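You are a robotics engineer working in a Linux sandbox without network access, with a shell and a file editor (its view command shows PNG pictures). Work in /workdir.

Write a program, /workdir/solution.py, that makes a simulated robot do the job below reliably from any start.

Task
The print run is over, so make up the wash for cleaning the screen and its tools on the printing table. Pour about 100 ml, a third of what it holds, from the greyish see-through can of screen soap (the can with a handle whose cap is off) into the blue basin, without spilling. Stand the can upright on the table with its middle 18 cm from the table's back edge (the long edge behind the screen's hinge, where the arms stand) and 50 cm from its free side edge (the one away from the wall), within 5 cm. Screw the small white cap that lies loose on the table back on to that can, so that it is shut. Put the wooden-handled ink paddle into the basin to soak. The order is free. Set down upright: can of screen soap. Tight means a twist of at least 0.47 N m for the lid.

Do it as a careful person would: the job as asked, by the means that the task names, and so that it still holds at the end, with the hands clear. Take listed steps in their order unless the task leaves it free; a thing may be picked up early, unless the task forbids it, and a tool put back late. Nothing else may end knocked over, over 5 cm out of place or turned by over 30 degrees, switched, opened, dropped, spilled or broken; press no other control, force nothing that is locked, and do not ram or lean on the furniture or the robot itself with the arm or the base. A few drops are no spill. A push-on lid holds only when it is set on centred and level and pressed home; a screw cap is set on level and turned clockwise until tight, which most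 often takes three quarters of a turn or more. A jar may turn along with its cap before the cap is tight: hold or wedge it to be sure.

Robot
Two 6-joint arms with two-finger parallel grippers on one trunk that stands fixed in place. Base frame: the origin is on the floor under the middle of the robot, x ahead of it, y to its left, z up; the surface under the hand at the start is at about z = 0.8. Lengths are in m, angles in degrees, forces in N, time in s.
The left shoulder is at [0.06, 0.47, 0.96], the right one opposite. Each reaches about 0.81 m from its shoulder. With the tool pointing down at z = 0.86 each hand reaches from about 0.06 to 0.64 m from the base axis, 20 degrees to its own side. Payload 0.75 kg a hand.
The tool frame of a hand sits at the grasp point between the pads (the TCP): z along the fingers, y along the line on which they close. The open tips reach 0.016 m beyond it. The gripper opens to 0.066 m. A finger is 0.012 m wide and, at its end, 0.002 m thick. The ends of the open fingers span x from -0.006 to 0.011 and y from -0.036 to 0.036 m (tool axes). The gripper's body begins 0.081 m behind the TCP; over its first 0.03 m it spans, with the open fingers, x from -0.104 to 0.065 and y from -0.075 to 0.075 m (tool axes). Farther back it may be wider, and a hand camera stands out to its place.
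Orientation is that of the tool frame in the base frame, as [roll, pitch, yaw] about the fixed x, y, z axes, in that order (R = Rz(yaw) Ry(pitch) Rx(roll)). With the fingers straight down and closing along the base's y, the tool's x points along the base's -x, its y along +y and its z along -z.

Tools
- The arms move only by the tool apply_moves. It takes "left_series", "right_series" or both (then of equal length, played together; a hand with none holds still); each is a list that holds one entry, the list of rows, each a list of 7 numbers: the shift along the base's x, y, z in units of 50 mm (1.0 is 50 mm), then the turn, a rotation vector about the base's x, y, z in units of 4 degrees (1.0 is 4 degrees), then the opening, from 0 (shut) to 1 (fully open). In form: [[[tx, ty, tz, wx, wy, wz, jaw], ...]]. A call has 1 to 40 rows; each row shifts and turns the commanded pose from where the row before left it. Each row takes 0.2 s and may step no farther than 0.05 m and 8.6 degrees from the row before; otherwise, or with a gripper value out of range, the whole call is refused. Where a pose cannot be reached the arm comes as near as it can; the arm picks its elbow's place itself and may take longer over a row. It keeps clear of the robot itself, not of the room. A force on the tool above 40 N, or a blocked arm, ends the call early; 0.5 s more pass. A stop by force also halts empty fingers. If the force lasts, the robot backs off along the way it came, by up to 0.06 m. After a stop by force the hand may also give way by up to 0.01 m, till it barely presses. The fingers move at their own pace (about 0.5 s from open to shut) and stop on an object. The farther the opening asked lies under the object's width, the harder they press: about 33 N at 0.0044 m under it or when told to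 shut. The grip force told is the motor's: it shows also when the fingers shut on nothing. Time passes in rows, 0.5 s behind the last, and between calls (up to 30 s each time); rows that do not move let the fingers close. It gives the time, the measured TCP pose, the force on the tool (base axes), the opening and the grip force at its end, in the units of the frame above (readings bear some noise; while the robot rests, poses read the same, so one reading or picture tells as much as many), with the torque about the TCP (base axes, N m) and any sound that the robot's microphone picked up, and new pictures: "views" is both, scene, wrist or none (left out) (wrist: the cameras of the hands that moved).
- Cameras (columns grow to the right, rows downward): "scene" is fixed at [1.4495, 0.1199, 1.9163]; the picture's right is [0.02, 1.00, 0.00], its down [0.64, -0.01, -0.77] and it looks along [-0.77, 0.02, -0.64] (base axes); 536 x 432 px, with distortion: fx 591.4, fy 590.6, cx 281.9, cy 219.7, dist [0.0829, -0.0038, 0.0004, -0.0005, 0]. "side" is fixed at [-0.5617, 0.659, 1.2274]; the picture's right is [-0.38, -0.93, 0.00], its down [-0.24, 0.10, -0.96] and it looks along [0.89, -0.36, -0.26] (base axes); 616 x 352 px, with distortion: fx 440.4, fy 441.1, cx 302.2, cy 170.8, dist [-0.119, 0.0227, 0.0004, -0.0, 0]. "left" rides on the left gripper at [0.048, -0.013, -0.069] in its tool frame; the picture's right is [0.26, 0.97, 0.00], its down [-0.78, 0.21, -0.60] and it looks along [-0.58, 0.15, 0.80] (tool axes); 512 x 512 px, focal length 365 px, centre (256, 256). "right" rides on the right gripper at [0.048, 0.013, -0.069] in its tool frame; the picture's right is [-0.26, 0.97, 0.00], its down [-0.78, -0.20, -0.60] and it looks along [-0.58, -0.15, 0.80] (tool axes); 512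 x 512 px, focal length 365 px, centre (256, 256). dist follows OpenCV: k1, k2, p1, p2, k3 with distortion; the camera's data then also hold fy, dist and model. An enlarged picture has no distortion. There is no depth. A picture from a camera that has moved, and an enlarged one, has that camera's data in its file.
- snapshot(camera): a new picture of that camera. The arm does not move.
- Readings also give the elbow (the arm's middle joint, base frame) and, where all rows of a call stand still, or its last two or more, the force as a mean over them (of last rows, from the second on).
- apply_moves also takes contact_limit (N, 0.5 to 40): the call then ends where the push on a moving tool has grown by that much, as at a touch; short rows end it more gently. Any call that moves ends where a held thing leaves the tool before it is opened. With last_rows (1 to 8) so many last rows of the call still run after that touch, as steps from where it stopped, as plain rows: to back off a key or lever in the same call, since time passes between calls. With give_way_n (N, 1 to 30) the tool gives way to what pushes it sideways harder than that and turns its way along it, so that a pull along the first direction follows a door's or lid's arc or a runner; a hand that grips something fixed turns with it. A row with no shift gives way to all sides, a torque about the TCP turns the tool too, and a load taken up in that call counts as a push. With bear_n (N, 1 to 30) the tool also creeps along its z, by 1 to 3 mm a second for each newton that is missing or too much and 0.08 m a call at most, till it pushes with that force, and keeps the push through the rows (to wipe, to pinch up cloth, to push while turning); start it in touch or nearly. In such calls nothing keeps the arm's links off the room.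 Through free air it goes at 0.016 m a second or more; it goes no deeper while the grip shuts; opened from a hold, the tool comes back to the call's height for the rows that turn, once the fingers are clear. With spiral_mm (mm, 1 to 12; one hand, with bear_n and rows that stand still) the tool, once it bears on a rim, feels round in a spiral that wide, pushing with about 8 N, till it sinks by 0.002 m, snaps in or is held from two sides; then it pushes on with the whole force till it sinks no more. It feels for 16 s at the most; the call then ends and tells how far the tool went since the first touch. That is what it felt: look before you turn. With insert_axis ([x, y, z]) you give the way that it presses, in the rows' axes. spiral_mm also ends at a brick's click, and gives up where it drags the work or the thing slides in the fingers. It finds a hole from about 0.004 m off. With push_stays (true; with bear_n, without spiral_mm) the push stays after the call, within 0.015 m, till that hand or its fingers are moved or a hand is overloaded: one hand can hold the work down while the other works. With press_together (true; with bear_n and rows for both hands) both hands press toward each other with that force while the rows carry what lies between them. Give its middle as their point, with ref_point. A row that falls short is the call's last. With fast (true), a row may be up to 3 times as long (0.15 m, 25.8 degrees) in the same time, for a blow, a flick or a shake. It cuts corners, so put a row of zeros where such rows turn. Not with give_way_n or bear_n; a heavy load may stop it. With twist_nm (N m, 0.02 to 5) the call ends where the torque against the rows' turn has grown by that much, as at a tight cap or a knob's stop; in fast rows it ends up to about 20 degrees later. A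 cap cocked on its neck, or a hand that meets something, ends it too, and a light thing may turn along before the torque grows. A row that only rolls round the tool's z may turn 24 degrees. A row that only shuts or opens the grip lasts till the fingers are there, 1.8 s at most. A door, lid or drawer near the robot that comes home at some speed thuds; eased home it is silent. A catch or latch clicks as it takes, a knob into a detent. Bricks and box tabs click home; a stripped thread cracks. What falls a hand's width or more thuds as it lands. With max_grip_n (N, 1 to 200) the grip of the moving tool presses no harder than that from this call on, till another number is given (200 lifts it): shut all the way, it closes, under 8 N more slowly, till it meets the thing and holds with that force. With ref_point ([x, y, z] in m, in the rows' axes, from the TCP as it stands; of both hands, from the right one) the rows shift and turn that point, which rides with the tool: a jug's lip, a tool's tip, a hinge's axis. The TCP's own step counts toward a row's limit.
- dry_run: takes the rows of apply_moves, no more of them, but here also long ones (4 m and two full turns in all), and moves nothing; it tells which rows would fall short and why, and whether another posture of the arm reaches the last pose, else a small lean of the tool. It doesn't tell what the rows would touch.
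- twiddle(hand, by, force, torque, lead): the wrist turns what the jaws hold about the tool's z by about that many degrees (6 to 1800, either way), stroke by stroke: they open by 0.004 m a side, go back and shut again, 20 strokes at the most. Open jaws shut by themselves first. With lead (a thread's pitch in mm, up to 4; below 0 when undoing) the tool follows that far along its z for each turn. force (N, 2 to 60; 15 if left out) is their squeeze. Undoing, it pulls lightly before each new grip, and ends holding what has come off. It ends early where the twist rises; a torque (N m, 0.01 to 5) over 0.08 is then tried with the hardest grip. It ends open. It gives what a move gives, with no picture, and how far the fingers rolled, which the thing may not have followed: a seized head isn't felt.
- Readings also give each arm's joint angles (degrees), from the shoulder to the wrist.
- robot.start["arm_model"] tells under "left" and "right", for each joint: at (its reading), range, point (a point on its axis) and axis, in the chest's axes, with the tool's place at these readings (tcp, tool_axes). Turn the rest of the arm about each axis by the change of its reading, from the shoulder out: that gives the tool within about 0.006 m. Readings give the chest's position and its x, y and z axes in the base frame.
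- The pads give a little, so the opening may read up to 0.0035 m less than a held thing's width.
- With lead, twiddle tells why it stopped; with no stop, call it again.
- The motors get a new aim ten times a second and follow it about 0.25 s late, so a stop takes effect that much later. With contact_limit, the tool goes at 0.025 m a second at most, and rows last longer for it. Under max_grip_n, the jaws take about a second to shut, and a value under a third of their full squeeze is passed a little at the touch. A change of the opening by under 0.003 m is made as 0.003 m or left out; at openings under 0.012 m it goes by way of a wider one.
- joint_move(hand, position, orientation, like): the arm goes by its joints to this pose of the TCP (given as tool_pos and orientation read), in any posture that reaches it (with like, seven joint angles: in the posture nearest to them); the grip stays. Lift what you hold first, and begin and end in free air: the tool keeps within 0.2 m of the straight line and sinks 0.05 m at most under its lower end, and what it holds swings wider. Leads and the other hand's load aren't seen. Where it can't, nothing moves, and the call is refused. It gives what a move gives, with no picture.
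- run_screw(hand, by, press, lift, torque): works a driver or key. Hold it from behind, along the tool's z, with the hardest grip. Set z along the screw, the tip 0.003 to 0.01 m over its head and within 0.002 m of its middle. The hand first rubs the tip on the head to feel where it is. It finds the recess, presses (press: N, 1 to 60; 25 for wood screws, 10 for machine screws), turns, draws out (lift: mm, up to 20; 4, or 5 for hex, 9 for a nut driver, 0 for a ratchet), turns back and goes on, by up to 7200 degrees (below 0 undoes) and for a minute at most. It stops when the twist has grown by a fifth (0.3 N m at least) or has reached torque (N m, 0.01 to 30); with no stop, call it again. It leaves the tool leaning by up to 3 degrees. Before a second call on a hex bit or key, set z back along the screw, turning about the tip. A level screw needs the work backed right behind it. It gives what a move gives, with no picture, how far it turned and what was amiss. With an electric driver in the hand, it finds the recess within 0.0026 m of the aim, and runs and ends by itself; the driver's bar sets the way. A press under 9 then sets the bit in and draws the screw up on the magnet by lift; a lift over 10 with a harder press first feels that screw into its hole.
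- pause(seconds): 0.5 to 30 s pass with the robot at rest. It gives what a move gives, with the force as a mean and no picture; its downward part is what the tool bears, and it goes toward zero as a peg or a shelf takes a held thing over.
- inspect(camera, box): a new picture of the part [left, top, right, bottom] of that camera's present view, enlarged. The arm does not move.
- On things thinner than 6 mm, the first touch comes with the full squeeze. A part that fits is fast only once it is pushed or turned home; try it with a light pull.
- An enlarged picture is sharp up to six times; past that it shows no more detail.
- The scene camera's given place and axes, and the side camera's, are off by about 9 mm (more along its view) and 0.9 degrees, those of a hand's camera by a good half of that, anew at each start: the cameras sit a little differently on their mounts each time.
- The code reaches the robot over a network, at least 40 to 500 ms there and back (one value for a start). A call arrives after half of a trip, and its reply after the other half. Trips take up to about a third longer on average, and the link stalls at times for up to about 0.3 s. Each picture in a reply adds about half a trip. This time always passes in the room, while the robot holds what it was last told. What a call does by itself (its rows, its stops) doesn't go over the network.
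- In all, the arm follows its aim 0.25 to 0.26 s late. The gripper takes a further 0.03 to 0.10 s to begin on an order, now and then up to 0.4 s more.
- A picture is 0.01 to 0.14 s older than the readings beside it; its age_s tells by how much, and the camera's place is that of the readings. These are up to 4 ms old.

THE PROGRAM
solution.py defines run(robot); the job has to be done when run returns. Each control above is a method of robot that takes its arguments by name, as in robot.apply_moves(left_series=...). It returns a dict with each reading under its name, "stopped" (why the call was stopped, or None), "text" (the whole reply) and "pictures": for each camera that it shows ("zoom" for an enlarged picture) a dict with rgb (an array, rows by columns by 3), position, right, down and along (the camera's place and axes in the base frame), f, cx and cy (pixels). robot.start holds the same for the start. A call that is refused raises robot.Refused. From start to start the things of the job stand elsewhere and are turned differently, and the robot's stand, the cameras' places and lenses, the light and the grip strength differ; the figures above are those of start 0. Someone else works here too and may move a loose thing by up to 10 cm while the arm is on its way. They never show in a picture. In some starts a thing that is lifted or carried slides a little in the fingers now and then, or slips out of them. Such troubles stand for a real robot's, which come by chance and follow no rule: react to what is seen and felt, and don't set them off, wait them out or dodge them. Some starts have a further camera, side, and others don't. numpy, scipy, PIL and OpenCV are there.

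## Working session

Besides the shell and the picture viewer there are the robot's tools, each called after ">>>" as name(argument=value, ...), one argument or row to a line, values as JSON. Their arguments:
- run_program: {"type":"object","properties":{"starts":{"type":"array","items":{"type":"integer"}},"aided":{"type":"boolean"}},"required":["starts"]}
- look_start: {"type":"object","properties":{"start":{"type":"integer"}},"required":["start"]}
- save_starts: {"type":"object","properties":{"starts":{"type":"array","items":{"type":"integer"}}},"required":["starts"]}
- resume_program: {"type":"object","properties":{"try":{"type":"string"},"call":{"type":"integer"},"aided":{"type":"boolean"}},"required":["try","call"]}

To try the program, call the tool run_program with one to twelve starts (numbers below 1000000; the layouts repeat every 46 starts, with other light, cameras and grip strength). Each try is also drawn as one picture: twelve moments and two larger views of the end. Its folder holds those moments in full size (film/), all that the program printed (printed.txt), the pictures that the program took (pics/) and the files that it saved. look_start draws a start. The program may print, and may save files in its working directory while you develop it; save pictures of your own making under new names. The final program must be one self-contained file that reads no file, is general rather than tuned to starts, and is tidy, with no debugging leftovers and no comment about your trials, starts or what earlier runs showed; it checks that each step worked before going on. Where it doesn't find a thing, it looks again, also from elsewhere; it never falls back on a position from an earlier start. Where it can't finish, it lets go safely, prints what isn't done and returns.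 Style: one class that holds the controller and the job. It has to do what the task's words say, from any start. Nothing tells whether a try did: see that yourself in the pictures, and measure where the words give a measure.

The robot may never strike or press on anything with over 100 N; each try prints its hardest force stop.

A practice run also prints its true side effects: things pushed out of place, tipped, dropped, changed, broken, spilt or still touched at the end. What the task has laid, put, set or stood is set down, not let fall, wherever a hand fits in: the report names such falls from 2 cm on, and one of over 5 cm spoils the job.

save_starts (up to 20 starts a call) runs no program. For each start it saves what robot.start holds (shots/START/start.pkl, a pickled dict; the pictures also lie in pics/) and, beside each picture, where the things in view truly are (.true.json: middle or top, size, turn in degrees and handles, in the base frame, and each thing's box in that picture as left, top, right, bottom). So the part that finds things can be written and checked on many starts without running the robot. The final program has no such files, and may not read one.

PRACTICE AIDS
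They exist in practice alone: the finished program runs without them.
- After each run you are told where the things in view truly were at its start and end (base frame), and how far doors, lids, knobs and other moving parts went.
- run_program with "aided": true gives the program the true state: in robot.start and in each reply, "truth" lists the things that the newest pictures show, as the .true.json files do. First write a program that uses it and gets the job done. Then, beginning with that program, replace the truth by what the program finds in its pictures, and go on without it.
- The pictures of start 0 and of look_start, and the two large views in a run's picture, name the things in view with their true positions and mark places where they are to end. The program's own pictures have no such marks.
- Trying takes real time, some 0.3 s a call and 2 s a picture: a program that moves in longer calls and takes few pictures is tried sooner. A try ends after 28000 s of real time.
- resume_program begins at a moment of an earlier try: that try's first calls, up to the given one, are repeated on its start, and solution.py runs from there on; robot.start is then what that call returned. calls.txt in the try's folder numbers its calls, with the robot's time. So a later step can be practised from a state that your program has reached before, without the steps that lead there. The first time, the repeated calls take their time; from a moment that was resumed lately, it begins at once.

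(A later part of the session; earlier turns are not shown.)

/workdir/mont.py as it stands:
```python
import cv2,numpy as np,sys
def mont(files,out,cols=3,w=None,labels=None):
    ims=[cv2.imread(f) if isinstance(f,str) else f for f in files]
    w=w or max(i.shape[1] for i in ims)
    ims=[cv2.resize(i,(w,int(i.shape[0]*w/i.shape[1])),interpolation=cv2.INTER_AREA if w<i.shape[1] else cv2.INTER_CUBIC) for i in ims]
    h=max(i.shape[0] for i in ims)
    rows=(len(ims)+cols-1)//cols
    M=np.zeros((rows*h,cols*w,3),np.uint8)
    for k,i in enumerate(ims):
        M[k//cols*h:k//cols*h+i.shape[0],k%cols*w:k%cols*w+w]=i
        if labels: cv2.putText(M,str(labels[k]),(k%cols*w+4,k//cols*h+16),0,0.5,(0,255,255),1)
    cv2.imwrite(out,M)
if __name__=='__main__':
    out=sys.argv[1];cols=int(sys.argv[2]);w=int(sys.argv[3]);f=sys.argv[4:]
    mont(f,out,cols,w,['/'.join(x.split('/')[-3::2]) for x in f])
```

```bash
cd /workdir && cat src/b_3can.py src/b_4pour.py
```

```text
    # ---- moving the can ----

    def table_place(self, offsets):
        return np.array([self.back_edge, self.side_edge, TABLE_Z]) + offsets

    def clear_of_cap(self, places):
        return np.full(len(places), 1.0) if self.cap is None else span(places, self.cap.place)

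    def clear_of_paddle(self, places):
        if self.paddle is None:
            return np.full(len(places), 1.0)
        line = self.paddle.place + np.linspace(-PADDLE_HALF, PADDLE_HALF, 9)[:, None] * heading(self.paddle.yaw)
        return span(places[:, None], line).min(1)

    def free_places(self):
        """Places on the table where the can could stand."""
        x, y = combinations(np.arange(-0.1, 0.061, 0.02), np.arange(-0.28, 0.081, 0.02))
        places = self.table_place(GOAL + np.column_stack([x, y, 0 * x]))
        return places[(span(places, self.basin) > BASIN_RADIUS + 0.08) & (self.clear_of_cap(places) > 0.09)
                      & (self.clear_of_paddle(places) > 0.085)]

    def neck_pose(self, place, toward, kind):
        lean, roll, height = NECK_GRIPS[kind].T
        return at_height(place, height + self.can_height - CAN_HEIGHT), attitude(toward, lean, roll)

    @staticmethod
    def hover(p, R):
        """The place over a grip from which the whole hand is higher than the can."""
        lowest = in_pose(p, R, HAND_POINTS)[..., 2].min(-1)
        return p + np.multiply.outer(TABLE_Z + CAN_HEIGHT + 0.035 - lowest, UP)

    def grip_costs(self, hand, places):
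        """Costs by place, turn of the can, and heading and kind of the grip as the can stands now."""
        n, toward, kind = combinations(np.arange(len(places)), TURNS, np.arange(len(NECK_GRIPS)))
        p, R = self.neck_pose(places[n], toward, kind)
        way = np.stack([p, p + (LIFT + SAG) * UP, self.hover(p, R)], 1)
        costs = self.ease(hand, way, np.stack([R] * 3, 1), can=False).reshape(len(places), len(TURNS), -1)
        handle = np.abs(wrap(self.can.yaw - TURNS))[:, None]
        beside = (handle < 62) | ((handle > 130) & (NECK_GRIPS[:, 0] <= 40))
        return by_turn(costs) + np.where(beside, 0, np.inf)

    def carry_way(self, start, toward, kind, place, swing):
        """Poses of the hand while the lifted can goes from a start to a place and turns by an angle."""
        share = np.linspace(0, 1, 13)
        spots = start[..., None, :] + share[:, None] * (place - start)[..., None, :]
        p, R = self.neck_pose(spots, np.expand_dims(toward, -1) + share * np.expand_dims(swing, -1),
                              np.expand_dims(kind, -1).T)
        return p + LIFT * UP, R

    def plan_move(self, wanted, hands):
        """The next move toward a wanted stand of the can: hand, heading and kind of grip, place, turn.

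        wanted gives the costs by place and turn. None if the can stands well already.
        """
        places = np.vstack([self.can.place, self.free_places()])
        grips = {hand: self.grip_costs(hand, places) for hand in SIDE}
        cost = wanted(places, grips) + np.zeros(len(TURNS))
        if np.isfinite(cost[0, 0]):
            return None
        effort = span(places, self.can.place)[:, None] + np.abs(wrap(TURNS)) / 1000
        for _ in range(3):
            moves = []
            for hand in hands:
                total = (cost + effort)[..., None, None] + grips[hand] + grips[hand][0, 0]
                order = np.argsort(total, None)[:min(1500, np.isfinite(total).sum())]
                n, k, j, kind = np.unravel_index(order, total.shape)
                for swing in (TURNS[k], TURNS[k] - 360) if len(order) else ():
                    p, R = self.carry_way(self.can.place, TURNS[j], kind, places[n], swing)
                    sums = total.flat[order] + self.ease(hand, p, R, can=False) + self.ease(hand, p + SAG * UP, R, can=False)
                    sums[span(p, self.basin).min(1) < min(BASIN_RADIUS + 0.075, span(self.can.place, self.basin))] = np.inf
                    m = sums.argmin()
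                    moves.append((sums[m], hand, TURNS[j[m]], kind[m], places[n[m]], swing[m]))
            if moves and np.isfinite(min(move[0] for move in moves)):
                return min(moves, key=lambda move: move[0])[1:]
            onward = [np.where(np.isfinite(grips[hand][0, 0]), np.inf, (cost[..., None, None] + grips[hand]).min((0, 1)))
                      + grips[hand] for hand in hands]
            cost = np.minimum(cost, np.min(onward, (0, 3, 4)) + 1)
        raise Trouble("there is no way to move the can to where it is needed")

    def take_can(self, hand, toward, kind):
        """Grip the can by its neck. False if it is no longer where it was seen, or the grip fails."""
        p, R = self.neck_pose(self.can.place, toward, kind)
        below = p - at_height(self.can.place, self.can_height)
        self.travel(hand, (self.hover(p, R), R), rest=2)
        for rise, reach in ((0.035, 0.022), (0.0, 0.012), (0.0, 0.008)):
            top = self.find_top(self.look(hand), reach)
            if top is None:
                break
            self.reach(hand, (top + below + rise * UP, R), tries=1 if rise else 4)
        else:
            self.held = SimpleNamespace(top=-R.T @ below, axes=self.where(hand)[1].T, aim=self.aim[hand],
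                                        reading=self.reading(hand))
            width = self.grip(hand, 0)
            if abs(width - (PINCH_WIDTH["cap"] if self.can_height > CAN_HEIGHT else NECK_WIDTH)) < 0.004:
                return True
        self.let_go(hand)
        return False

    def slide(self, hand):
        """How far the can has sunk in the fingers; infinite where its mouth is not to be seen there."""
        cam = self.tinted(self.picture(hand))
        cam.clear[:] = 1
        top = find_circle(cam, MOUTH_RIM, self.held.top, 0.012, 0.016, self.held.axes)
        self.scores["slide"] = cam.score, top is not None and (top - self.held.top) @ self.held.axes * 1e3
        return np.inf if top is None else (self.held.top - top) @ self.held.axes[:, 2]

    def lift_can(self, hand, height):
        """Raise the can by a height, whatever the arm sags. False if it has left the fingers."""
        goal = self.where(hand)[0][2] + height
        for _ in range(4):
            missing = goal - self.where(hand)[0][2]
            if missing < 0.008 or not self.holds(hand):
                break
            self.shift(hand, (missing + 0.01) * UP, step=0.015, rest=1)
        return self.holds(hand)

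    def carry(self, hand, poses):
        """Take the can through poses, the aim above them by as much as the arm sags. False if that fails."""
        stops = 0
        while poses and stops < 3 and self.holds(hand):
            sag = (self.aim[hand][0] - self.reading(hand)[0])[2]
            if self.follow(hand, [(p + sag * UP, R) for p, R in poses[:4]], step=0.02, step_turn=5.0):
                poses = poses[4:]
            else:
                stops += 1
                self.lift_can(hand, (poses[0][0] - self.where(hand)[0])[2])
        return not poses and self.holds(hand)

    def set_can_down(self, hand, pose):
        """Lower the can until the table has taken its weight, and let go."""
        self.look(hand)
        p, R = self.where(hand)
        aim_p, aim_R = self.as_true(hand, self.aim[hand])
        over = np.r_[(aim_p + pose[0] - p)[:2], aim_p[2]]
        self.follow(hand, [(over, aim_R)], step=0.015)
        lag = (self.held.aim[0] - self.held.reading[0])[2]
        self.follow(hand, [(np.r_[over[:2], pose[0][2] + lag - 0.003], pose[1])], step=0.008, rest=2)
        self.can.place = at_height(self.where(hand)[0], 0)
        self.let_go(hand)

    def can_stands(self, hand):
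        return self.find_top(self.look(hand), 0.022) is not None

    def arrange(self, wanted, hands=tuple(SIDE)):
        """Move the can, in as many steps as it takes, until it stands as wanted."""
        for _ in range(10):
            self.need("can", "basin")
            move = self.plan_move(wanted, hands)
            if move is None:
                return
            hand, toward, kind, place, swing = move
            self.make_room_for(hand)
            moved = self.take_can(hand, toward, kind)
            if moved:
                way = list(zip(*self.carry_way(self.can.place, toward, kind, place, swing)))
                if self.lift_can(hand, LIFT) and self.carry(hand, way[1:]):
                    self.can.yaw += swing
                else:
                    moved = False
                p, R = way[-1] if moved else self.where(hand)
                self.set_can_down(hand, (self.neck_pose(p, 0, kind)[0], R))
            if not (moved and self.can_stands(hand)):
                self.look_round()
        raise Trouble("the can did not get to where it is needed")
    # ---- pouring ----

    def pour_pose(self, toward, side, tilt):
        """The hand over the basin, the can tipped sideways by a tilt, its lowest corner clear of the rim."""
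        angle = np.radians(tilt)
        height = np.maximum(0.225, 0.15 + 0.155 * np.cos(angle) + 0.05 * np.sin(angle))
        place = self.basin - 0.02 * np.expand_dims(side, -1) * heading(toward + 90)
        lean, roll, _ = NECK_GRIPS[-1]
        return at_height(place, height), turn(-np.expand_dims(side * tilt, -1) * heading(toward)) @ attitude(toward, lean, roll)

    def plan_tilt(self):
        """The heading of the left hand over the basin, and the side to which it tips the can."""
        toward, side = combinations(np.arange(-105, -29, 7.5), (-1, 1))
        p, R = self.pour_pose(toward[:, None], side[:, None], np.arange(0, 111, 10))
        costs = self.ease("left", p + SAG * UP, R, can=False) + 0.1 * (side > 0) + np.abs(toward + 70) / 500
        if not np.isfinite(costs.min()):
            raise Trouble("the left arm cannot tip the can over the basin")
        return toward[costs.argmin()], side[costs.argmin()]

    def pour_way(self, start, grip):
        """Poses of the hand from a stand of the can to over the basin, rising as it comes near."""
        toward, side = self.plan_tilt()
        end = self.pour_pose(toward, side, 0)[0]
        p, R = self.carry_way(start, grip, -1, end, wrap(toward - grip))
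        return at_height(p, np.interp(span(p, self.basin), [0.27, 0.45], [end[2] - TABLE_Z, 0.2])), R

    def pour_costs(self, places, grips):
        """Costs by place, turn of the can and heading of the grip with which the left hand would pour."""
        n, grip = combinations(np.arange(len(places)), TURNS)
        p, R = self.pour_way(places[n], grip)
        return grips["left"][..., -1] + by_turn(self.ease("left", p + SAG * UP, R, can=False).reshape(len(places), -1))

    def roomy(self, places):
        """A cost for standing the can near the cap or the paddle."""
        return -3 * (np.minimum(self.clear_of_cap(places), 0.16) + np.minimum(self.clear_of_paddle(places), 0.16))[:, None]

    def plan_pour(self):
        """Bring the can to where it can be taken for pouring; gives the heading of that grip."""
        self.arrange(lambda places, grips: self.pour_costs(places, grips).min(2) + self.roomy(places))
        places = self.can.place[None]
        return TURNS[self.pour_costs(places, {"left": self.grip_costs("left", places)})[0, 0].argmin()]

    def pool_radius(self, cam):
        """The radius of the round pool on the basin's floor."""
        x, y, _ = self.basin
        points = grid(x - 0.12, x + 0.12, y - 0.12, y + 0.12, 0.0012, 0.005)
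        blue, seen = rectify(cam, cam.blue, points)
        at_rim = on_plane(cam, project(cam, points), BASIN_HEIGHT)
        seen &= span(at_rim, self.basin) < BASIN_RADIUS - 0.016
        points, wet = points[seen], -blue[seen]

        def gains(middle):
            return np.bincount((span(points, middle) / 0.0005).astype(int), wet, 240)[:240].cumsum()

        middle, _ = best_of(lambda x: np.array([gains(middle).max() for middle in x]), self.basin[:2], [0.008] * 2, [0.004] * 2)
        return 0.0005 * gains(middle).argmax()

    def tilt(self, hand):
        """How far the held can is tipped."""
        return np.degrees(np.arccos((self.where(hand)[1] @ self.held.axes)[2, 2]))


    def watch_pool(self, cam):
        """The pool's radius once it has stopped growing."""
        radius = 0
        for _ in range(8):
            before, radius = radius, self.pool_radius(self.close_up(cam, at_height(self.basin, 0.02), BASIN_RADIUS))
            if radius < 0.012 or radius - before < 0.0011:
                break
            self.call("pause", seconds=0.8)
        return radius

    def dose(self, cam):
        """Tip the can degree by degree until the pool tells of enough soap. False if the grip fails first."""
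        toward, side = self.plan_tilt()
        if not self.carry("left", [self.pour_pose(toward, side, tilt) for tilt in range(0, 71, 10)]):
            return False
        lag = self.as_true("left", self.aim["left"])[0] - self.where("left")[0]
        tilt, known, width = 76, None, self.width("left")
        while self.poured < DOSE - 7 and tilt < 115:
            p, R = self.pour_pose(toward, side, tilt)
            if not self.follow("left", [(p + lag, R)], step_turn=2) or self.width("left") < width - 0.002:
                break
            radius = self.watch_pool(cam)
            volume = POOL_VOLUME * radius**2
            if radius > 0.012 and volume > self.poured + 2 and (radius < 0.1 or known is None):
                known = volume, self.tilt("left")
            if known:
                volume = max(volume, known[0] + TILT_VOLUME * (self.tilt("left") - known[1] - (radius < 0.1)))
            self.poured = max(self.poured, volume)
            self.note("pool", tilt, round(self.tilt("left"), 1), self.T and self.T["soap"]["tilt"], round(radius * 1e3, 1), round(self.poured), self.width("left"))
            tilt += 2 if self.poured < 50 else 1
        back = [self.pour_pose(toward, side, angle) for angle in range(80, -1, -10)]
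        self.follow("left", [(p + lag, R) for p, R in back], step=0.02, step_turn=5)
        return self.poured >= DOSE - 7

    def basin_view(self):
        """A picture of the basin by the right hand, in which the basin is found anew."""
        for side, slope in ((-115, 52), (-100, 45), (-125, 58)):
            cam = self.view_from("right", self.basin, side, slope, 0.5, (25, 12, 0.2))
            place = self.find_basin([cam]) if cam and cam.located else None
            self.note("basin", place, self.scores["basin"])
            if place is not None:
                if span(place, self.basin) > 0.012:
                    self.basin = place
                return cam
        return None

    def pour(self):
        for _ in range(6):
            grip = self.plan_pour()
            self.make_room_for("left")
            if not self.take_can("left", grip, -1):
                self.look_round()
                continue
            home, way = self.where("left"), list(zip(*self.pour_way(self.can.place, grip)))
            seat = self.slide("left")
            try:
                if self.lift_can("left", way[0][0][2] - home[0][2]) and self.carry("left", way[1:]):
                    cam = self.basin_view()
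                    if cam and self.slide("left") < min(seat, 0.002) + 0.005:
                        self.dose(cam)
            finally:
                self.park("right")
                nearest = np.argmin([span(p, self.where("left")[0]) for p, _ in way])
                self.carry("left", way[nearest::-1] + [(home[0] + LIFT * UP, home[1])])
                self.set_can_down("left", home)
            if not self.can_stands("left"):
                self.look_round()
            if self.poured >= DOSE - 7:
                return
        raise Trouble(f"only about {self.poured:.0f} ml are poured")
```

```bash
cd /workdir && cat src/b_5pick.py src/b_6cap.py dev.py e14.py mk.sh n.sh last.sh
```

```text
    # ---- the flat things: cap and paddle ----

    @staticmethod
    def pinch_pose(place, R):
        """The hand that pinches a flat thing whose underside is at a place, its fingertips just higher than that."""
        lowest = ((TIP_CORNERS - PINCH) @ np.swapaxes(R, -1, -2))[..., 2].min(-1)
        return place + np.multiply.outer(0.002 - lowest, UP) - R @ PINCH, R

    def pinch_spot(self, name):
        thing = getattr(self, name)
        return thing.place + (name == "paddle") * PADDLE_PINCH * heading(thing.yaw)

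    def pinches(self, name, most_lean):
        """The tool axes with which a flat thing can be pinched, and their costs."""
        ways = self.paddle.yaw + np.array([0, 180]) if name == "paddle" else TURNS
        toward, lean, roll = combinations(ways, np.arange(0, most_lean + 1, 7.5), (0, 180))
        R = attitude(toward, lean, roll)
        tips = in_pose(*self.pinch_pose(self.pinch_spot(name), R), FINGER_POINTS[::3]).reshape(-1, 3)
        clear = self.clear_of_cap(tips) if name == "paddle" else self.clear_of_paddle(tips)
        return R, lean / 100 + 2.0 * (clear.reshape(-1, 2).min(1) < 0.028)

    def pinch_costs(self, hand, p, R):
        return self.ease(hand, np.stack([p, p + 0.1 * UP], -2), np.stack([R, R], -3), can=False, elbow=30)

    def choose_pinch(self, p, R, costs, keep_clear=None):
        """The index of the cheapest pinch (its poses on the second axis); the can is moved if it hinders them all."""
        usable = np.flatnonzero(np.isfinite(costs))
        if not len(usable):
            raise Trouble("a thing lies out of reach")
        points = in_pose(p[usable], R[usable], HAND_POINTS).reshape(len(usable), -1, 3)
        low = points[..., 2] < TABLE_Z + CAN_HEIGHT + 0.03

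        def costs_with(places):
            gap = np.where(low, span(points, places[:, None, None]), 1).min(-1)
            if keep_clear is not None:
                gap = np.minimum(gap, span(keep_clear, places[:, None]).min(-1, keepdims=True))
            return np.where(gap > 0.095, costs[usable] + 0.006 / np.clip(gap - 0.07, 0.025, 0.06), np.inf)

        self.arrange(lambda places, _: costs_with(places).min(1)[:, None])
        return usable[costs_with(self.can.place[None]).argmin()]

    def pinch(self, name, hand, R):
        """Come down on a flat thing and take it. False if it is no longer where it was seen, or the grip fails."""
        planned = getattr(self, name)
        pose = self.pinch_pose(self.pinch_spot(name), R)
        self.make_room_for(hand)
        self.travel(hand, (self.hover(*pose), R), rest=2)
        for rise in (0.07, 0.015, 0.0):
            cam = self.look(hand)
            if rise:
                found = getattr(self, "find_" + name)([cam], planned)
                self.note("sight", name, found, self.scores[name])
                if found is None or span(found.place, planned.place) > 0.025:
                    break
                setattr(self, name, found)
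                pose = self.pinch_pose(self.pinch_spot(name), spin(found.yaw - planned.yaw) @ R)
            self.reach(hand, (pose[0] + rise * UP, pose[1]), tries=1 if rise > 0.03 else 4)
        else:
            p, R = self.where(hand)
            self.pinched = SimpleNamespace(place=R.T @ (found.place - p), axes=R.T @ spin(found.yaw))
            if abs(self.grip(hand, 0) - PINCH_WIDTH[name]) < 0.004:
                return True
        self.let_go(hand)
        return False

    def hand_for(self, place, axes):
        """The pose of the hand that has the pinched thing at a place and in given axes."""
        R = axes @ self.pinched.axes.T
        return place - R @ self.pinched.place, R

    def lay(self, name, hand, place, yaw):
        """Lay the pinched thing on the table."""
        for rise, tries in ((0.02, 2), (0.004, 3), (-0.001, 1)):
            self.reach(hand, self.hand_for(place + rise * UP, spin(yaw)), tries=tries)
            if rise > 0.01:
                self.look(hand)
        self.let_go(hand, PINCH_WIDTH[name] + 0.02)
        found = getattr(self, "find_" + name)([self.look(hand)], SimpleNamespace(place=place, yaw=yaw))
        setattr(self, name, found)

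    def shift_flat(self, name, place, swing=0):
        """Have the right hand lay a flat thing elsewhere, carrying it low."""
        thing, (R, costs) = getattr(self, name), self.pinches(name, 45)
        share = np.linspace(0, 1, 5)
        places = thing.place + share[:, None] * (place - thing.place)
        spots = places + spin(share * swing) @ (self.pinch_spot(name) - thing.place)
        p, R = self.pinch_pose(spots, spin(share * swing) @ R[:, None])
        costs = costs + self.pinch_costs("right", p, R).max(1) + self.ease("right", p, R, can=False, elbow=30)
        ends = in_pose(places, spin(thing.yaw + share * swing), np.array([[-1, 0, 0], [1, 0, 0]]) * PADDLE_HALF)
        k = self.choose_pinch(p, R, costs, ends.reshape(-1, 3) if name == "paddle" else None)
        if not self.pinch(name, "right", R[k, 0]):
            return self.look_round()
        yaws = getattr(self, name).yaw + share * swing
        self.follow("right", [self.hand_for(spot + 0.045 * UP, spin(yaw)) for spot, yaw in zip(places, yaws)])
        if self.holds("right"):
            return self.lay(name, "right", place, yaws[-1])
        self.let_go("right")
        return self.look_round()

    def basin_room(self, points):
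        """The least distance of points (on the last axis) from the basin's wall and rim."""
        radius, height = span(points, self.basin), points[..., 2] - TABLE_Z
        wall = np.interp(height, [0, BASIN_HEIGHT], [BASIN_FLOOR, BASIN_RADIUS - 0.005])
        return np.maximum(height - BASIN_HEIGHT, wall - radius).min(-1)

    def paddle_way(self, yaw):
        """Places and axes of the paddle from where it lies, over the basin and down into it, blade first."""
        share, over = np.linspace(0, 1, 7), at_height(self.basin, 0.21)
        start = at_height(self.paddle.place, 0.21)
        turns = self.paddle.yaw + share * wrap(yaw - self.paddle.yaw)
        dipped = spin(yaw) @ nod(PADDLE_DIP)
        end = at_height(self.basin + 0.088 * heading(yaw), 0.006) - PADDLE_HALF * dipped[:, 0]
        places = [*(start + share[:, None] * (over - start)), end + 0.14 * UP, end + 0.07 * UP, end]
        return np.array(places), np.array([*spin(turns)] + [dipped] * 3)

    def soak_paddle(self):
        for _ in range(6):
            self.need("paddle", "basin", "can")
            R, costs = self.pinches("paddle", 37.5)
            p, R = self.pinch_pose(self.pinch_spot("paddle"), R)
            costs = costs + self.pinch_costs("left", p, R)
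            onward = []
            for yaw in TURNS:
                places, axes = self.paddle_way(yaw)
                swing = axes @ spin(-self.paddle.yaw)
                way = places + np.einsum("wij,gj->gwi", swing, p - self.paddle.place), swing @ R[:, None]
                room = self.basin_room(in_pose(way[0][:, -1], way[1][:, -1], HAND_POINTS))
                free = self.way_costs("left", way[0][:, 1:], way[1][:, 1:], 25)
                onward.append(np.where(room > 0.02, free + 0.004 / np.clip(room, 0.02, 0.05), np.inf))
            costs = costs + np.min(onward, 0)
            if not np.isfinite(costs.min()):
                self.shift_flat("paddle", np.array([self.back_edge + 0.07, min(0.03, self.basin[1] - 0.3), TABLE_Z]),
                                wrap(2 * (self.paddle.yaw - 105)) / -2)
                continue
            k = self.choose_pinch(p[:, None], R[:, None], costs, self.paddle.place + np.outer([-1, 1], PADDLE_HALF * heading(self.paddle.yaw)))
            if self.pinch("paddle", "left", R[k]) and self.sink_paddle(TURNS[np.argmin(onward, 0)[k]]):
                self.paddle = None
                self.stowed.add("paddle")
                return
            self.look_round()
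        raise Trouble("the paddle did not get into the basin")

    def sink_paddle(self, yaw):
        """Take the pinched paddle into the basin. True if it is then seen there."""
        way = [self.hand_for(*pose) for pose in zip(*self.paddle_way(yaw))]
        self.reach("left", (self.where("left")[0] + 0.1 * UP, self.where("left")[1]), tries=1)
        if self.holds("left") and self.follow("left", way[:-2], rest=2) and self.holds("left"):
            self.look("left")
            self.reach("left", way[-2], tries=2)
            self.reach("left", (way[-1][0] + 0.01 * UP, way[-1][1]), tries=3)
            self.reach("left", way[-1], tries=2)
        self.let_go("left", 0.045)
        self.look("left")
        return True

    # ---- capping ----

    @staticmethod
    def handle_way(place, yaw):
        """Poses of the left hand on its way to the can's handle: high, before it, and on it (on the last axis)."""
        R = attitude(yaw + 180, 75, 180)
        p = at_height(place + 0.055 * heading(yaw), 0.136)
        before = p - 0.05 * R[..., 2]
        return np.stack([before + 0.12 * UP, before, p], -2), np.stack([R] * 3, -3)

    def screw_costs(self, places):
        """Costs by place of the can and heading of the right hand that stands upright over it."""
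        n, toward = combinations(np.arange(len(places)), TURNS)
        p, R = self.pinch_pose(at_height(places[n], CAP_SEAT - CAP_HEIGHT), attitude(toward))
        costs = self.ease("right", np.stack([p, p + 0.06 * UP], 1), np.stack([R, R], 1), can=False, elbow=50)
        return costs.reshape(len(places), -1)

    def capping_costs(self, places, _):
        """Costs by place and turn of the can for holding it with the left hand and capping it with the right."""
        n, swing = combinations(np.arange(len(places)), TURNS)
        costs = self.ease("left", *self.handle_way(places[n], self.can.yaw + swing), can=False).reshape(len(places), -1)
        return costs + np.where(self.clear_of_cap(places) > 0.16, self.screw_costs(places).min(1), np.inf)[:, None]

    def hold_handle(self):
        """Pinch the can's handle with the left hand, so that the can cannot turn."""
        self.make_room_for("left")
        for stage, tries in enumerate((0, 2, 4)):
            p, R = self.handle_way(self.can.place, self.can.yaw)
            if tries:
                self.reach("left", (p[stage], R[stage]), tries=tries)
            else:
                self.travel("left", (p[stage], R[stage]), rest=2)
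            if stage < 2 and self.find_top(self.look("left"), 0.022) is None:
                break
        else:
            if 0.01 < self.grip("left", 0) < 0.02:
                return True
        self.release_handle()
        return False

    def release_handle(self):
        self.grip("left", OPENING)
        p, R = self.where("left")
        self.reach("left", (p - 0.05 * R[:, 2], R), tries=1)
        self.reach("left", (self.hover(p - 0.05 * R[:, 2], R), R), tries=1)

    def seat_cap(self):
        """Set the pinched cap level on the can's neck. True if it has sunk over it."""
        away = np.abs(wrap(TURNS - self.can.yaw - 180))
        R = attitude(TURNS[(self.screw_costs(self.can.place[None])[0] + away / 200).argmin()])
        axes = spin(bearing(R[:, 0]) - bearing(self.pinched.axes[0]))
        beside = self.hand_for(at_height(self.can.place - 0.032 * R[:, 0], CAN_HEIGHT + 0.035), axes)
        p, R = self.where("right")
        self.follow("right", [(np.r_[p[:2], beside[0][2] + 0.01], R)])
        if not self.holds("right"):
            return False
        self.travel("right", beside, rest=2)
        cam = self.tinted(self.picture("right"))
        cam.clear[:] = 1
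        rise = CAP_HEIGHT * self.pinched.axes[:, 2]
        top = find_circle(cam, CAP_TOP, self.pinched.place + rise, 0.008, 0.012, self.pinched.axes)
        self.note("inhand", top, self.pinched.place + rise, cam.score)
        mouth = self.find_top(self.look("right"), 0.022)
        if top is None or mouth is None:
            return False
        self.pinched.place = top - rise
        for height, within in ((0.008, 0.002), (0.004, 0.001)):
            self.reach("right", self.hand_for(at_height(mouth, CAN_HEIGHT + height), axes), within)
            self.look("right")
        self.rel("over")
        self.play("right", [], rest=10, bear_n=4, insert_axis=[0, 0, -1], spiral_mm=5)
        self.look("right")
        self.rel("on")
        p, R = self.where("right")
        self.note("seat", p + R @ top)
        return self.holds("right") and (p + R @ top)[2] < TABLE_Z + CAP_SEAT + 0.005

    def screw_cap(self):
        """Turn the seated cap until it is tight, and let go of it."""
        self.save("seated")
        reply = self.call("twiddle", hand="right", by=720, force=25, lead=THREAD_PITCH, torque=TIGHT_TWIST)
        self.look("right")
        self.rel("twiddled")
        self.aim["right"] = self.reading("right")
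        self.let_go("right")
        return True

    def cap_can(self):
        for _ in range(6):
            self.need("cap", "can", "basin")
            spot = np.array([self.back_edge + 0.12, max(self.side_edge + 0.08, -0.38), TABLE_Z])
            if span(self.cap.place, spot) > 0.04:
                swing = bearing(spot - shoulder("right")) - bearing(self.cap.place - shoulder("right"))
                self.shift_flat("cap", spot, swing)
                continue
            self.arrange(self.capping_costs)
            R, costs = self.pinches("cap", 0)
            p, R = self.pinch_pose(self.cap.place, R)
            k = self.choose_pinch(p[:, None], R[:, None], costs + self.pinch_costs("right", p, R))
            self.save("station")
            if not self.hold_handle():
                self.look_round()
                continue
            self.rel("handle")
            tight = False
            if self.pinch("cap", "right", R[k]):
                if self.seat_cap():
                    tight = self.screw_cap()
            self.release_handle()
            if tight:
                self.cap, self.can_height = None, CAP_SEAT - 0.002
                self.stowed.add("cap")
                return
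            raise Trouble("todo")
        raise Trouble("the cap did not get on the can")

    # ---- the whole job ----

    def stand_can(self):
        def costs(places, _):
            middles = places[:, None] + 0.007 * heading(self.can.yaw + TURNS)
            miss = span(middles, self.table_place(GOAL))
            return np.where(miss < 0.025, 10 * miss, np.inf)

        self.arrange(costs)
import pickle, time as _time, traceback
np.set_printoptions(precision=4,suppress=True,linewidth=200)
class Dev(WashJob):
    def __init__(s,robot):
        s.log=[]; s.notes=[]; s.T={}; s.t0=_time.time()
        for t in robot.start.get('truth',[]): s.T[t['name'].split()[-1]]=t
        super().__init__(robot)
    def call(s,name,**a):
        r=super().call(name,**a); s.log.append((name,a,r))
        for t in r.get('truth',[]): s.T[t['name'].split()[-1]]=t
        extra=[l for l in r['text'].split('\n') if not l.startswith(('left_','right_','chest','time_s','left joints','right joints','stops so far'))]
        if name not in('snapshot','inspect') and (extra or r['stopped']): s.note('  !',name,r['stopped'],extra)
        return r
    def note(s,*a):
        s.notes.append('[%d %.0f] '%(len(s.log),s.state['time_s'])+' '.join(str(np.round(x,4)) if isinstance(x,(np.ndarray,float)) else str(x) for x in a))
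    def look(s,hand):
        c=super().look(hand); s.log.append(('cam',None,c)) if False else None
        s.cams.append((len(s.log),c))
        s.note('look',hand,getattr(c,'matches',0),np.round(s.error[hand][0]*1e3,1),np.round(turn_of(s.error[hand][1]),1)); return c
    cams=[]
    def st(s,h,tag=''):
        S=s.state; s.note(tag,h,'p',s.where(h)[0],'lag',np.round((s.reading(h)[0]-s.aim[h][0])*1e3,1),np.round(turn_of(s.reading(h)[1]@s.aim[h][1].T),1),'F',S[h+'_ft_force'],'T',S[h+'_ft_torque'],'w',S[h+'_gripper_width'],S[h+'_finger_force'],'q',np.round(s.joints(h)).astype(int))
    def tr(s,n):
        t=s.T[n]; s.note('TRUE',n,t['centre'],t.get('yaw'),t.get('tilt'),{k:v for k,v in t.items() if k not in('name','centre','size','yaw','tilt','box')})
    def true_can(s):
        t=s.T['soap']; return at_height(np.array(t['centre'])-0.0145*heading(t['yaw']),0),t['yaw']
    def zoom(s,cam,P,half):
        pic=s.robot.start['pictures'].get(cam) or s.pics0[cam]; c=camera(pic); u,v=project(c,np.array(P)); H,W=c.rgb.shape[:2]
        hw=min(half*c.f/np.linalg.norm(P-c.p),W/2-1); hh=hw*H/W; u=np.clip(u,hw,W-hw); v=np.clip(v,hh,H-hh)
        return s.call('inspect',camera=cam,box=[int(u-hw),int(v-hh),int(u+hw),int(v+hh)])
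    def truths(s):
        if not s.T: return
        mm=lambda a,b: None if a is None else np.round((a-b)[:2]*1e3).astype(int)
        ax,yaw=s.true_can(); p=s.paddle
        s.note('ERR basin',mm(s.basin,s.T['basin']['centre']),'can',s.can and (mm(s.can.place,ax),round(wrap(s.can.yaw-yaw))),'at',ax,yaw,'tilt',s.T['soap']['tilt'],'pad',p and (mm(p.place,s.T['paddle']['centre']),round(wrap(p.yaw-s.T['paddle']['yaw']))),'cap',s.cap and mm(s.cap.place,s.T['lid']['centre']) if 'lid' in s.T else s.cap)
    def plan_move(s,*a):
        m=super().plan_move(*a); s.note('MOVE',m); return m
    def find_top(s,cam,reach):
        t=super().find_top(cam,reach); s.note('top',t,round(cam.score,2),'yaw',s.can.yaw,round(s.scores.get('yaw',0),2),s.T and s.T['soap']['yaw']); return t
    def take_can(s,h,*a):
        r=super().take_can(h,*a); s.st(h,'TAKE %s'%r); return r
    def let_go(s,h,*a):
        s.st(h,'letgo'); super().let_go(h,*a)
    def look_round(s):
        s.note('LOOKROUND'); super().look_round(); s.truths()
    def dump(s):
        def thin(c):
            if c is not None:
                for k in('shade','bright','wood','olive','blue','green'): vars(c).pop(k,None)
        for c in [c for k,c in s.cams]+getattr(s,'views',[])+[c for z in getattr(s,'zs',[]) for c in z[3:]]: thin(c)
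        for n,a,r in s.log: r.pop('pictures',None)
        s.state.pop('pictures',None)
        open('notes.txt','w').write('\n'.join(s.notes)+'\n')
        pickle.dump(dict(log=s.log,cams=s.cams,start=s.robot.start,vars={k:v for k,v in vars(s).items() if k not in('robot','log','notes','cams')}),open('log.pkl','wb'))
def run(robot):
    s=Dev(robot)
    try: experiment(s)
    except Exception: s.note(traceback.format_exc()); print(traceback.format_exc()[-700:])
    s.dump()
def aid(s):
    s.basin=at_height(np.array(s.T['basin']['centre']),0); k=s.T['table']['top']; s.back_edge=k[0]-0.125; s.side_edge=k[1]-0.6
    p,y=s.true_can(); s.can=SimpleNamespace(place=p,yaw=y)
def _save(s,tag):
    v={k:v for k,v in vars(s).items() if k not in('robot','log','notes','cams','views','zs','state')}
    pickle.dump(v,open('ck_%s.pkl'%tag,'wb')); s.note('CHECKPOINT',tag,len(s.log))
def _restore(s,run,tag):
    vars(s).update(pickle.load(open('/workdir/runs/%s/ck_%s.pkl'%(run,tag),'rb')))
Dev.save=_save; Dev.restore=_restore
def _rel(s,tag):
    if s.T:
        ax,yaw=s.true_can(); l=s.T['lid']; s.note('REL',tag,'lid-axis',np.round((np.array(l['centre'])-ax)*1e3,1),'tilt',l['tilt'],'can yaw',yaw,s.T['soap']['tilt'],ax,'rel',wrap(l['yaw']-yaw))
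    s.st('right'); s.st('left')
Dev.rel=_rel
def _slide(s,h):
    v=WashJob.slide(s,h); s.note('slide',v,s.scores['slide'],s.width(h)); return v
Dev.slide=_slide
def experiment(s):
    s.views=s.survey(); s.truths(); s.note(s.scores)
    for f in (s.pour,s.soak_paddle,s.cap_can,s.stand_can):
        s.note('STEP',f.__name__); s.save(f.__name__); f(); s.truths()
    s.park('left'); s.park('right')
#!/bin/bash
cd /workdir; cat src/a_head.py > solution.py; for f in src/a_const.py src/b_*.py; do cat $f >> solution.py; done
if [ -n "$1" ]; then cat dev.py $1 >> solution.py; else cat src/z_run.py >> solution.py; fi
python3 -c "import ast;ast.parse(open('solution.py').read())"; cp solution.py cur.py
#!/bin/bash
# n.sh run pattern width
grep -E "$2" /workdir/runs/$1/notes.txt | sed -E 's/np\.(float|int)[0-9]+//g; s/array//g; s/namespace//; s/ +/ /g' | cut -c1-${3:-200}
#!/bin/bash
cd /workdir; R=$(ls -dt runs/* | head -1); echo $R; grep -E "${1:-.}" $R/notes.txt | cut -c1-${2:-200}
```

```bash
cd /workdir && ./n.sh 019_start0 'REL|right p|left p|seat|inhand|twiddle|!|CHECK' 260 | tail -32; ls runs/019_start0; python3 - <<'E'
import pickle,sys
sys.path.insert(0,'.')
exec(open('off.py').read())
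print(open('off.py').read())
E
```

```text
[130 208] TAKE True left p [0.4227 0.0839 0.9601] lag [-1.3 2.7 -7.9] [1.9 1.9 0.5] F [-2.6, 3.7, 0.6] T [0.12, -0.1, -0.1] w 0.0302 33.6 q [-59 22 87 43 56 101]
[138 221] letgo left p [0.5094 0.1137 0.962 ] lag [-2.3 0.1 -3.1] [1. 2.1 0.4] F [1.6, -2.8, 4.2] T [0.23, 0.29, 0.28] w 0.0302 33.0 q [-48 28 77 36 54 115]
[159 267] letgo left p [0.4014 0.4336 0.8605] lag [-0. -0.8 4.8] [ 1.1 -0.1 0. ] F [3.3, -0.8, 6.9] T [0.1, 0.4, 0.18] w 0.0187 33.0 q [ -12 15 112 13 63 -140]
[162 272] CHECKPOINT cap_can 162
[181 308] letgo right p [ 0.3876 -0.348 0.8186] lag [-0.5 -2.4 10.1] [-1.1 -0.6 0. ] F [3.3, 0.3, 5.8] T [-0.11, 0.41, 0.12] w 0.0359 33.1 q [ 16 12 125 14 35 126]
[194 334] TAKE True left p [0.5065 0.1128 0.9624] lag [-2. 0.4 -7.5] [1. 2.2 0.5] F [-10.4, 14.2, 0.7] T [-0.08, -0.25, -0.15] w 0.0299 32.7 q [-52 40 57 41 79 92]
[201 348] letgo left p [ 0.3685 -0.0665 0.9649] lag [-0.7 -1. -0.2] [1.8 0.4 0.3] F [6.0, -13.0, 9.9] T [0.37, 0.24, 0.16] w 0.0299 32.6 q [-64 31 72 21 42 149]
[216 377] TAKE True right p [ 0.3657 -0.0557 0.9539] lag [-1.8 -4. 3.3] [-1.2 -0.1 -1.2] F [-14.6, -9.2, 0.5] T [0.1, -0.07, -0.27] w 0.0299 32.9 q [33 30 87 69 72 66]
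[224 389] letgo right p [ 0.3454 -0.0862 0.9568] lag [-1.6 -3.5 5.2] [-1.3 -0.3 -0.8] F [-4.4, -3.5, 0.9] T [0.18, 0.14, 0.1] w 0.0299 32.7 q [ 32 16 108 78 58 63]
[227 393] CHECKPOINT station 227
[236 414] REL handle lid-axis [ 45.7 -255.6 8. ] tilt 0 can yaw 95.0 0 [ 0.3443 -0.0824 0.8 ] rel -32.0
[236 414] right p [ 0.2723 -0.4512 1.1254] lag [ 2.3 -1.2 5.4] [ 1.1 0.4 -0.2] F [4.9, 0.3, 0.4] T [0.07, -0.15, -0.06] w 0.0658 0.0 q [ 0 -24 99 6 105 4]
[236 414] left p [ 0.3389 -0.0357 0.9355] lag [-1.6 1.9 -1.7] [1.8 0.6 0.6] F [-3.1, 5.1, 4.4] T [0.07, 0.03, -0.12] w 0.0161 33.2 q [ -50 27 108 -127 40 -36]
[247 432] inhand [ 0.0011 -0.0001 0.0024] [ 0.0019 -0. 0.0032] 0.47751245
[256 442] REL over lid-axis [ 0.7 -0.6 175. ] tilt 0 can yaw 95.0 0 [ 0.3443 -0.0834 0.8 ] rel -107.0
[256 442] right p [ 0.3448 -0.0896 0.9862] lag [-1.4 -2.3 1.9] [-1.4 -0.6 0.1] F [-10.0, -11.4, -6.3] T [0.31, -0.34, -0.04] w 0.0364 33.0 q [ 52 23 72 5 83 126]
[256 442] left p [ 0.339 -0.0367 0.9354] lag [-1.5 0.9 -1.8] [1.7 0.6 0.7] F [-1.0, 2.2, 2.9] T [0.02, -0.02, -0.04] w 0.0161 32.7 q [ -50 27 108 -127 41 -36]
[257 452] ! apply_moves stopped in row 10 (right hand): it sank and bears again, or is held from two sides; the commanded pose is now the measured one ['the right tool went since the first touch: [-0.002, -0.0016, -0.0094]', 'stopped in row 10 (right hand): it
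[258 452] REL on lid-axis [ 0.7 -0.6 162. ] tilt 0 can yaw 95.0 0 [ 0.3433 -0.0844 0.8 ] rel -107.0
[258 452] right p [ 0.3438 -0.0905 0.9724] lag [0. 0. 0.] [0. 0. 0.] F [8.4, 9.9, 9.3] T [-0.4, 0.3, 0.05] w 0.0364 32.9 q [ 52 23 75 5 80 126]
[258 452] left p [ 0.3383 -0.0375 0.9352] lag [-2.2 0.1 -2. ] [1.7 0.6 0.5] F [0.3, 0.2, -2.4] T [-0.5, -0.03, -0.17] w 0.0161 32.6 q [ -51 27 108 -127 41 -36]
[258 452] seat [ 0.3433 -0.0895 0.97 ]
[258 452] CHECKPOINT seated 258
[259 482] ! twiddle the arm has no room for the strokes ['fingers rolled: 33.0', 'strokes: 4', 'stopped: the arm has no room for the strokes']
[260 482] REL twiddled lid-axis [ -0.5 -0.6 161. ] tilt 0 can yaw 96.0 0 [ 0.3435 -0.0854 0.8 ] rel -138.0
[260 482] right p [ 0.3423 -0.0913 0.9715] lag [-1.6 -0.9 -0.3] [ -2.5 4.9 -49.8] F [4.0, 7.2, 4.3] T [-0.31, 0.23, 0.13] w 0.0364 22.7 q [ 52 23 75 6 80 175]
[260 482] left p [ 0.3378 -0.038 0.9355] lag [-2.7 -0.4 -1.7] [1.9 0.5 0.5] F [-0.3, -0.5, -0.7] T [-0.11, 0.02, -0.01] w 0.0161 32.5 q [ -51 27 108 -127 40 -36]
[260 482] letgo right p [ 0.3423 -0.0913 0.9715] lag [0. 0. 0.] [0. 0. 0.] F [4.0, 7.2, 4.3] T [-0.31, 0.23, 0.13] w 0.0364 22.7 q [ 52 23 75 6 80 175]
[262 485] ! apply_moves None ['right hand out of reach, approached as far as the arm can: row 2 (row 2: joint 6 at its end (1 is at the shoulder); short by 0.008 m and 1.0 degrees)']
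[265 492] CHECKPOINT stand_can 265
[280 517] TAKE True right p [ 0.3439 -0.0887 0.96 ] lag [-0.1 0.3 -2. ] [0.4 1.4 0.4] F [6.0, 2.9, -1.7] T [0.08, -0.09, 0.18] w 0.0341 33.2 q [ 32 15 123 112 56 38]
[287 530] letgo right p [0.4468 0.0597 0.9649] lag [ 0.7 -0. 6.7] [ 1. -0.1 -0. ] F [1.6, 2.5, 2.9] T [-0.3, -0.1, -0.33] w 0.0341 33.0 q [ 40 41 76 101 47 64]
calls.txt
ck_cap_can.pkl
ck_pour.pkl
ck_seated.pkl
ck_soak_paddle.pkl
ck_stand_can.pkl
ck_station.pkl
film
film.png
log.pkl
notes.txt
pics
printed.txt
solution.py
import pickle,sys,numpy as np,time,glob
from cur import *
from mont import mont
def load(run):
    L=pickle.load(open(run+'/log.pkl','rb'))
    s=WashJob.__new__(WashJob); s.table_colour={}; s.scores={}; vars(s).update(L['vars'])
    T={}
    for r in [L['start']]+[r for n,a,r in L['log'][:21]]:
        for x in r.get('truth',[]): T.setdefault(x['name'].split()[-1],x)
    return s,L,T
```

```bash
cd /workdir && ./n.sh 019_start7 'REL|right p|left p|seat|inhand|twiddle|!|CHECK' 260 | tail -28; ./n.sh 019_start7 'pool' 200;  ./n.sh 019_start0 'pool' 200; ls runs; cat runs/019_start7/printed.txt | tail -20
```

```text
[130 203] CHECKPOINT cap_can 130
[146 232] letgo right p [ 0.3893 -0.3423 0.8205] lag [-1.2 1.2 2.8] [-0.7 0.6 0.1] F [4.0, 2.5, 5.7] T [-0.15, 0.27, 0.06] w 0.0362 32.5 q [ 18 14 123 8 38 132]
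[157 255] TAKE True left p [0.4773 0.1048 0.9597] lag [-2. -0. 0.9] [1.2 0.2 0.2] F [-7.0, 3.4, 3.3] T [0.15, -0.26, 0.1] w 0.0305 33.1 q [ -32 22 88 -39 45 -117]
[165 268] letgo left p [0.35 0.0187 0.9607] lag [-0.5 -0.3 6.4] [ 0.6 -0.2 0.7] F [6.6, -3.5, 10.4] T [0.32, 0.31, -0.3] w 0.0305 33.0 q [ -46 24 85 -42 56 -104]
[177 290] TAKE True right p [0.3515 0.0221 0.9584] lag [-2.9 -1.6 -3.1] [0.3 0. 0.1] F [-7.4, -11.3, 1.2] T [0.27, -0.23, 0.04] w 0.0324 32.7 q [ 57 32 64 7 66 -17]
[184 306] letgo right p [ 0.3493 -0.1814 0.9588] lag [ 0.8 -2.7 -1.8] [-1.7 0.6 0.1] F [8.2, 11.0, 12.5] T [-0.22, 0.36, -0.09] w 0.0321 32.8 q [ 53 21 84 -17 90 133]
[187 310] CHECKPOINT station 187
[196 330] REL handle lid-axis [ 44. -155.5 8. ] tilt 0 can yaw 90.0 0 [ 0.348 -0.1845 0.8 ] rel -27.0
[196 330] right p [ 0.2717 -0.4528 1.118 ] lag [ 1.7 -2.8 -2. ] [-0.3 0.1 0. ] F [4.0, 1.0, 2.6] T [-0.04, -0.03, -0.04] w 0.0659 0.1 q [ 5 -28 105 -1 101 8]
[196 330] left p [ 0.3471 -0.133 0.9356] lag [-2.3 1.9 -4.3] [1.7 0.2 0.3] F [-6.4, 12.7, 3.3] T [-0.33, 0.12, -0.3] w 0.0162 32.9 q [ -55 42 80 -111 36 -57]
[207 348] inhand [0.004 0.0019 0.0006] [0.0034 0.0001 0.0023] 0.45496023
[215 357] REL over lid-axis [ -1. -1.5 174. ] tilt 1 can yaw 90.0 0 [ 0.348 -0.1855 0.8 ] rel -42.0
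[215 357] right p [ 0.3469 -0.1887 0.983 ] lag [ 1.6 -1.5 -1.2] [-1.1 0.3 0.1] F [0.9, 1.2, 2.6] T [0.09, -0.2, 0.03] w 0.0365 33.0 q [ 45 9 93 -1 78 138]
[215 357] left p [ 0.3475 -0.1339 0.9356] lag [-1.9 1. -4.3] [1.6 0.2 0.3] F [-1.4, 2.4, 2.5] T [0.05, -0.17, 0.01] w 0.0162 33.3 q [ -55 42 80 -111 36 -57]
[216 367] ! apply_moves stopped in row 10 (right hand): it sank and bears again, or is held from two sides; the commanded pose is now the measured one ['the right tool went since the first touch: [0.0017, 0.0009, -0.0095]', 'stopped in row 10 (right hand): it 
[217 367] REL on lid-axis [ 0.7 -0.5 162. ] tilt 0 can yaw 91.0 0 [ 0.3483 -0.1855 0.8 ] rel -43.0
[217 367] right p [ 0.3483 -0.1878 0.9706] lag [0. 0. 0.] [0. 0. 0.] F [0.5, 2.1, 2.8] T [-0.23, 0.11, -0.03] w 0.0362 32.8 q [ 44 10 94 0 76 137]
[217 367] left p [ 0.3474 -0.1341 0.9354] lag [-2. 0.8 -4.5] [1.6 0.6 0.5] F [-2.0, 0.8, -0.7] T [-0.22, -0.04, 0.03] w 0.0162 33.0 q [ -55 42 80 -111 36 -57]
[217 367] seat [ 0.3502 -0.1838 0.9701]
[217 367] CHECKPOINT seated 217
[218 436] ! twiddle None ['fingers rolled: 29.0', 'strokes: 3']
[219 436] REL twiddled lid-axis [ -0.3 -0.5 161. ] tilt 0 can yaw 91.0 0 [ 0.3493 -0.1855 0.8 ] rel -70.0
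[219 436] right p [ 0.347 -0.1886 0.9608] lag [ -0.2 -0.2 -10.7] [ 0.2 1. -10.3] F [0.4, 0.5, 3.2] T [-0.14, -0.04, 0.09] w 0.0659 0.1 q [ 44 11 95 1 74 147]
[219 436] left p [ 0.3477 -0.1337 0.9355] lag [-1.7 1.2 -4.4] [1.8 0.6 0.5] F [0.5, -0.1, -0.8] T [0.01, 0.02, 0.05] w 0.0162 33.1 q [ -55 42 80 -110 36 -58]
[219 436] letgo right p [ 0.347 -0.1886 0.9608] lag [0. 0. 0.] [0. 0. 0.] F [0.4, 0.5, 3.2] T [-0.14, -0.04, 0.09] w 0.0659 0.1 q [ 44 11 95 1 74 147]
[224 447] CHECKPOINT stand_can 224
[232 464] TAKE True right p [ 0.3481 -0.1841 0.9578] lag [0.1 0.1 1.1] [ 0.1 0.3 -0.2] F [0.5, 1.0, 5.7] T [-0.42, -0.05, -0.14] w 0.0343 33.0 q [ 18 11 130 95 68 43]
[239 478] letgo right p [0.4529 0.0657 0.9604] lag [ 1.6 -1. 6.5] [ 0.8 0.2 -0.3] F [2.8, 2.4, 8.7] T [-0.38, -0.1, -0.2] w 0.0343 33.1 q [41 43 74 96 47 70]
[45 82] pool 76 74.2 71 0.0 0 0.0297
[47 83] pool 78 76.1 73 0.0 0 0.0297
[49 85] pool 80 78.0 75 0.0 0 0.0297
[51 87] pool 82 79.9 77 0.0 0 0.0297
[53 88] pool 84 82.2 79 0.0 0 0.0297
[55 90] pool 86 84.1 81 0.0 0 0.0297
[57 91] pool 88 86.0 83 0.0 0 0.0297
[59 93] pool 90 88.1 85 0.0 0 0.0297
[61 94] pool 92 90.2 87 5.0 0 0.0297
[69 102] pool 94 92.1 89 54.5 24 0.0297
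[79 111] pool 96 94.1 91 84.0 58 0.0297
[83 115] pool 97 95.2 92 84.0 59 0.0297
[87 118] pool 98 96.5 94 84.0 78 0.0297
[91 122] pool 99 97.4 95 84.5 91 0.0297
[95 125] pool 100 98.5 96 84.0 107 0.0297
[59 114] pool 76 74.1 74 0.0 0 0.0291
[61 115] pool 78 76.2 76 0.0 0 0.0291
[63 116] pool 80 78.2 78 0.0 0 0.0291
[65 118] pool 82 79.9 80 0.0 0 0.0291
[67 120] pool 84 82.1 82 0.0 0 0.0291
[69 121] pool 86 84.1 84 0.0 0 0.0291
[71 123] pool 88 86.2 86 0.0 0 0.0291
[73 124] pool 90 87.9 88 5.5 0 0.0291
[81 132] pool 92 90.0 90 45.0 17 0.0291
[89 139] pool 94 91.9 91 78.0 50 0.0291
[97 147] pool 96 94.3 94 97.5 78 0.0291
[105 154] pool 97 95.2 95 108.5 97 0.0291
004_start0
004_start3
004_start8
004_start9
005_start0
006_start0
006_start19
006_start43
006_start7
007_start45
008_start0
009_start0
010_start30
011_start14
012_start13
012_start14
012_start30
012_start34
013_start100
013_start105
013_start135
013_start14
013_start95
013_start96
014_start0
015_start0
016_start0
017_start0
018_start0
019_start0
019_start7
```

```bash
cd /workdir && ls runs/019_start7/pics | sed -n 1,200p | grep zoom | grep png | tr '\n' ' '; cat mont.py; sed -n 40,100p runs/019_start7/calls.txt | cut -c1-100 | head -10
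```

```text
057_zoom.png 059_zoom.png 061_zoom.png 064_zoom.png 066_zoom.png 068_zoom.png 071_zoom.png 073_zoom.png 075_zoom.png 077_zoom.png 080_zoom.png 082_zoom.png 084_zoom.png 087_zoom.png 089_zoom.png 091_zoom.png 094_zoom.png 096_zoom.png 098_zoom.png 100_zoom.png 103_zoom.png 105_zoom.png 107_zoom.png 110_zoom.png 112_zoom.png 114_zoom.png import cv2,numpy as np,sys
def mont(files,out,cols=3,w=None,labels=None):
    ims=[cv2.imread(f) if isinstance(f,str) else f for f in files]
    w=w or max(i.shape[1] for i in ims)
    ims=[cv2.resize(i,(w,int(i.shape[0]*w/i.shape[1])),interpolation=cv2.INTER_AREA if w<i.shape[1] else cv2.INTER_CUBIC) for i in ims]
    h=max(i.shape[0] for i in ims)
    rows=(len(ims)+cols-1)//cols
    M=np.zeros((rows*h,cols*w,3),np.uint8)
    for k,i in enumerate(ims):
        M[k//cols*h:k//cols*h+i.shape[0],k%cols*w:k%cols*w+w]=i
        if labels: cv2.putText(M,str(labels[k]),(k%cols*w+4,k//cols*h+16),0,0.5,(0,255,255),1)
    cv2.imwrite(out,M)
if __name__=='__main__':
    out=sys.argv[1];cols=int(sys.argv[2]);w=int(sys.argv[3]);f=sys.argv[4:]
    mont(f,out,cols,w,['/'.join(x.split('/')[-3::2]) for x in f])
40 73.5 s snapshot
41 74.7 s snapshot
42 77.3 s apply_moves
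43 80.1 s apply_moves
44 81.7 s apply_moves
45 82.0 s inspect
46 83.4 s apply_moves
47 83.6 s inspect
48 85.0 s apply_moves
49 85.3 s inspect
```

```bash
cd /workdir && P=runs/019_start7/pics; python3 mont.py v/a.png 4 380 $P/077_zoom.png $P/080_zoom.png $P/087_zoom.png $P/094_zoom.png $P/098_zoom.png $P/103_zoom.png $P/107_zoom.png $P/114_zoom.png
```

```text
(no output)
```

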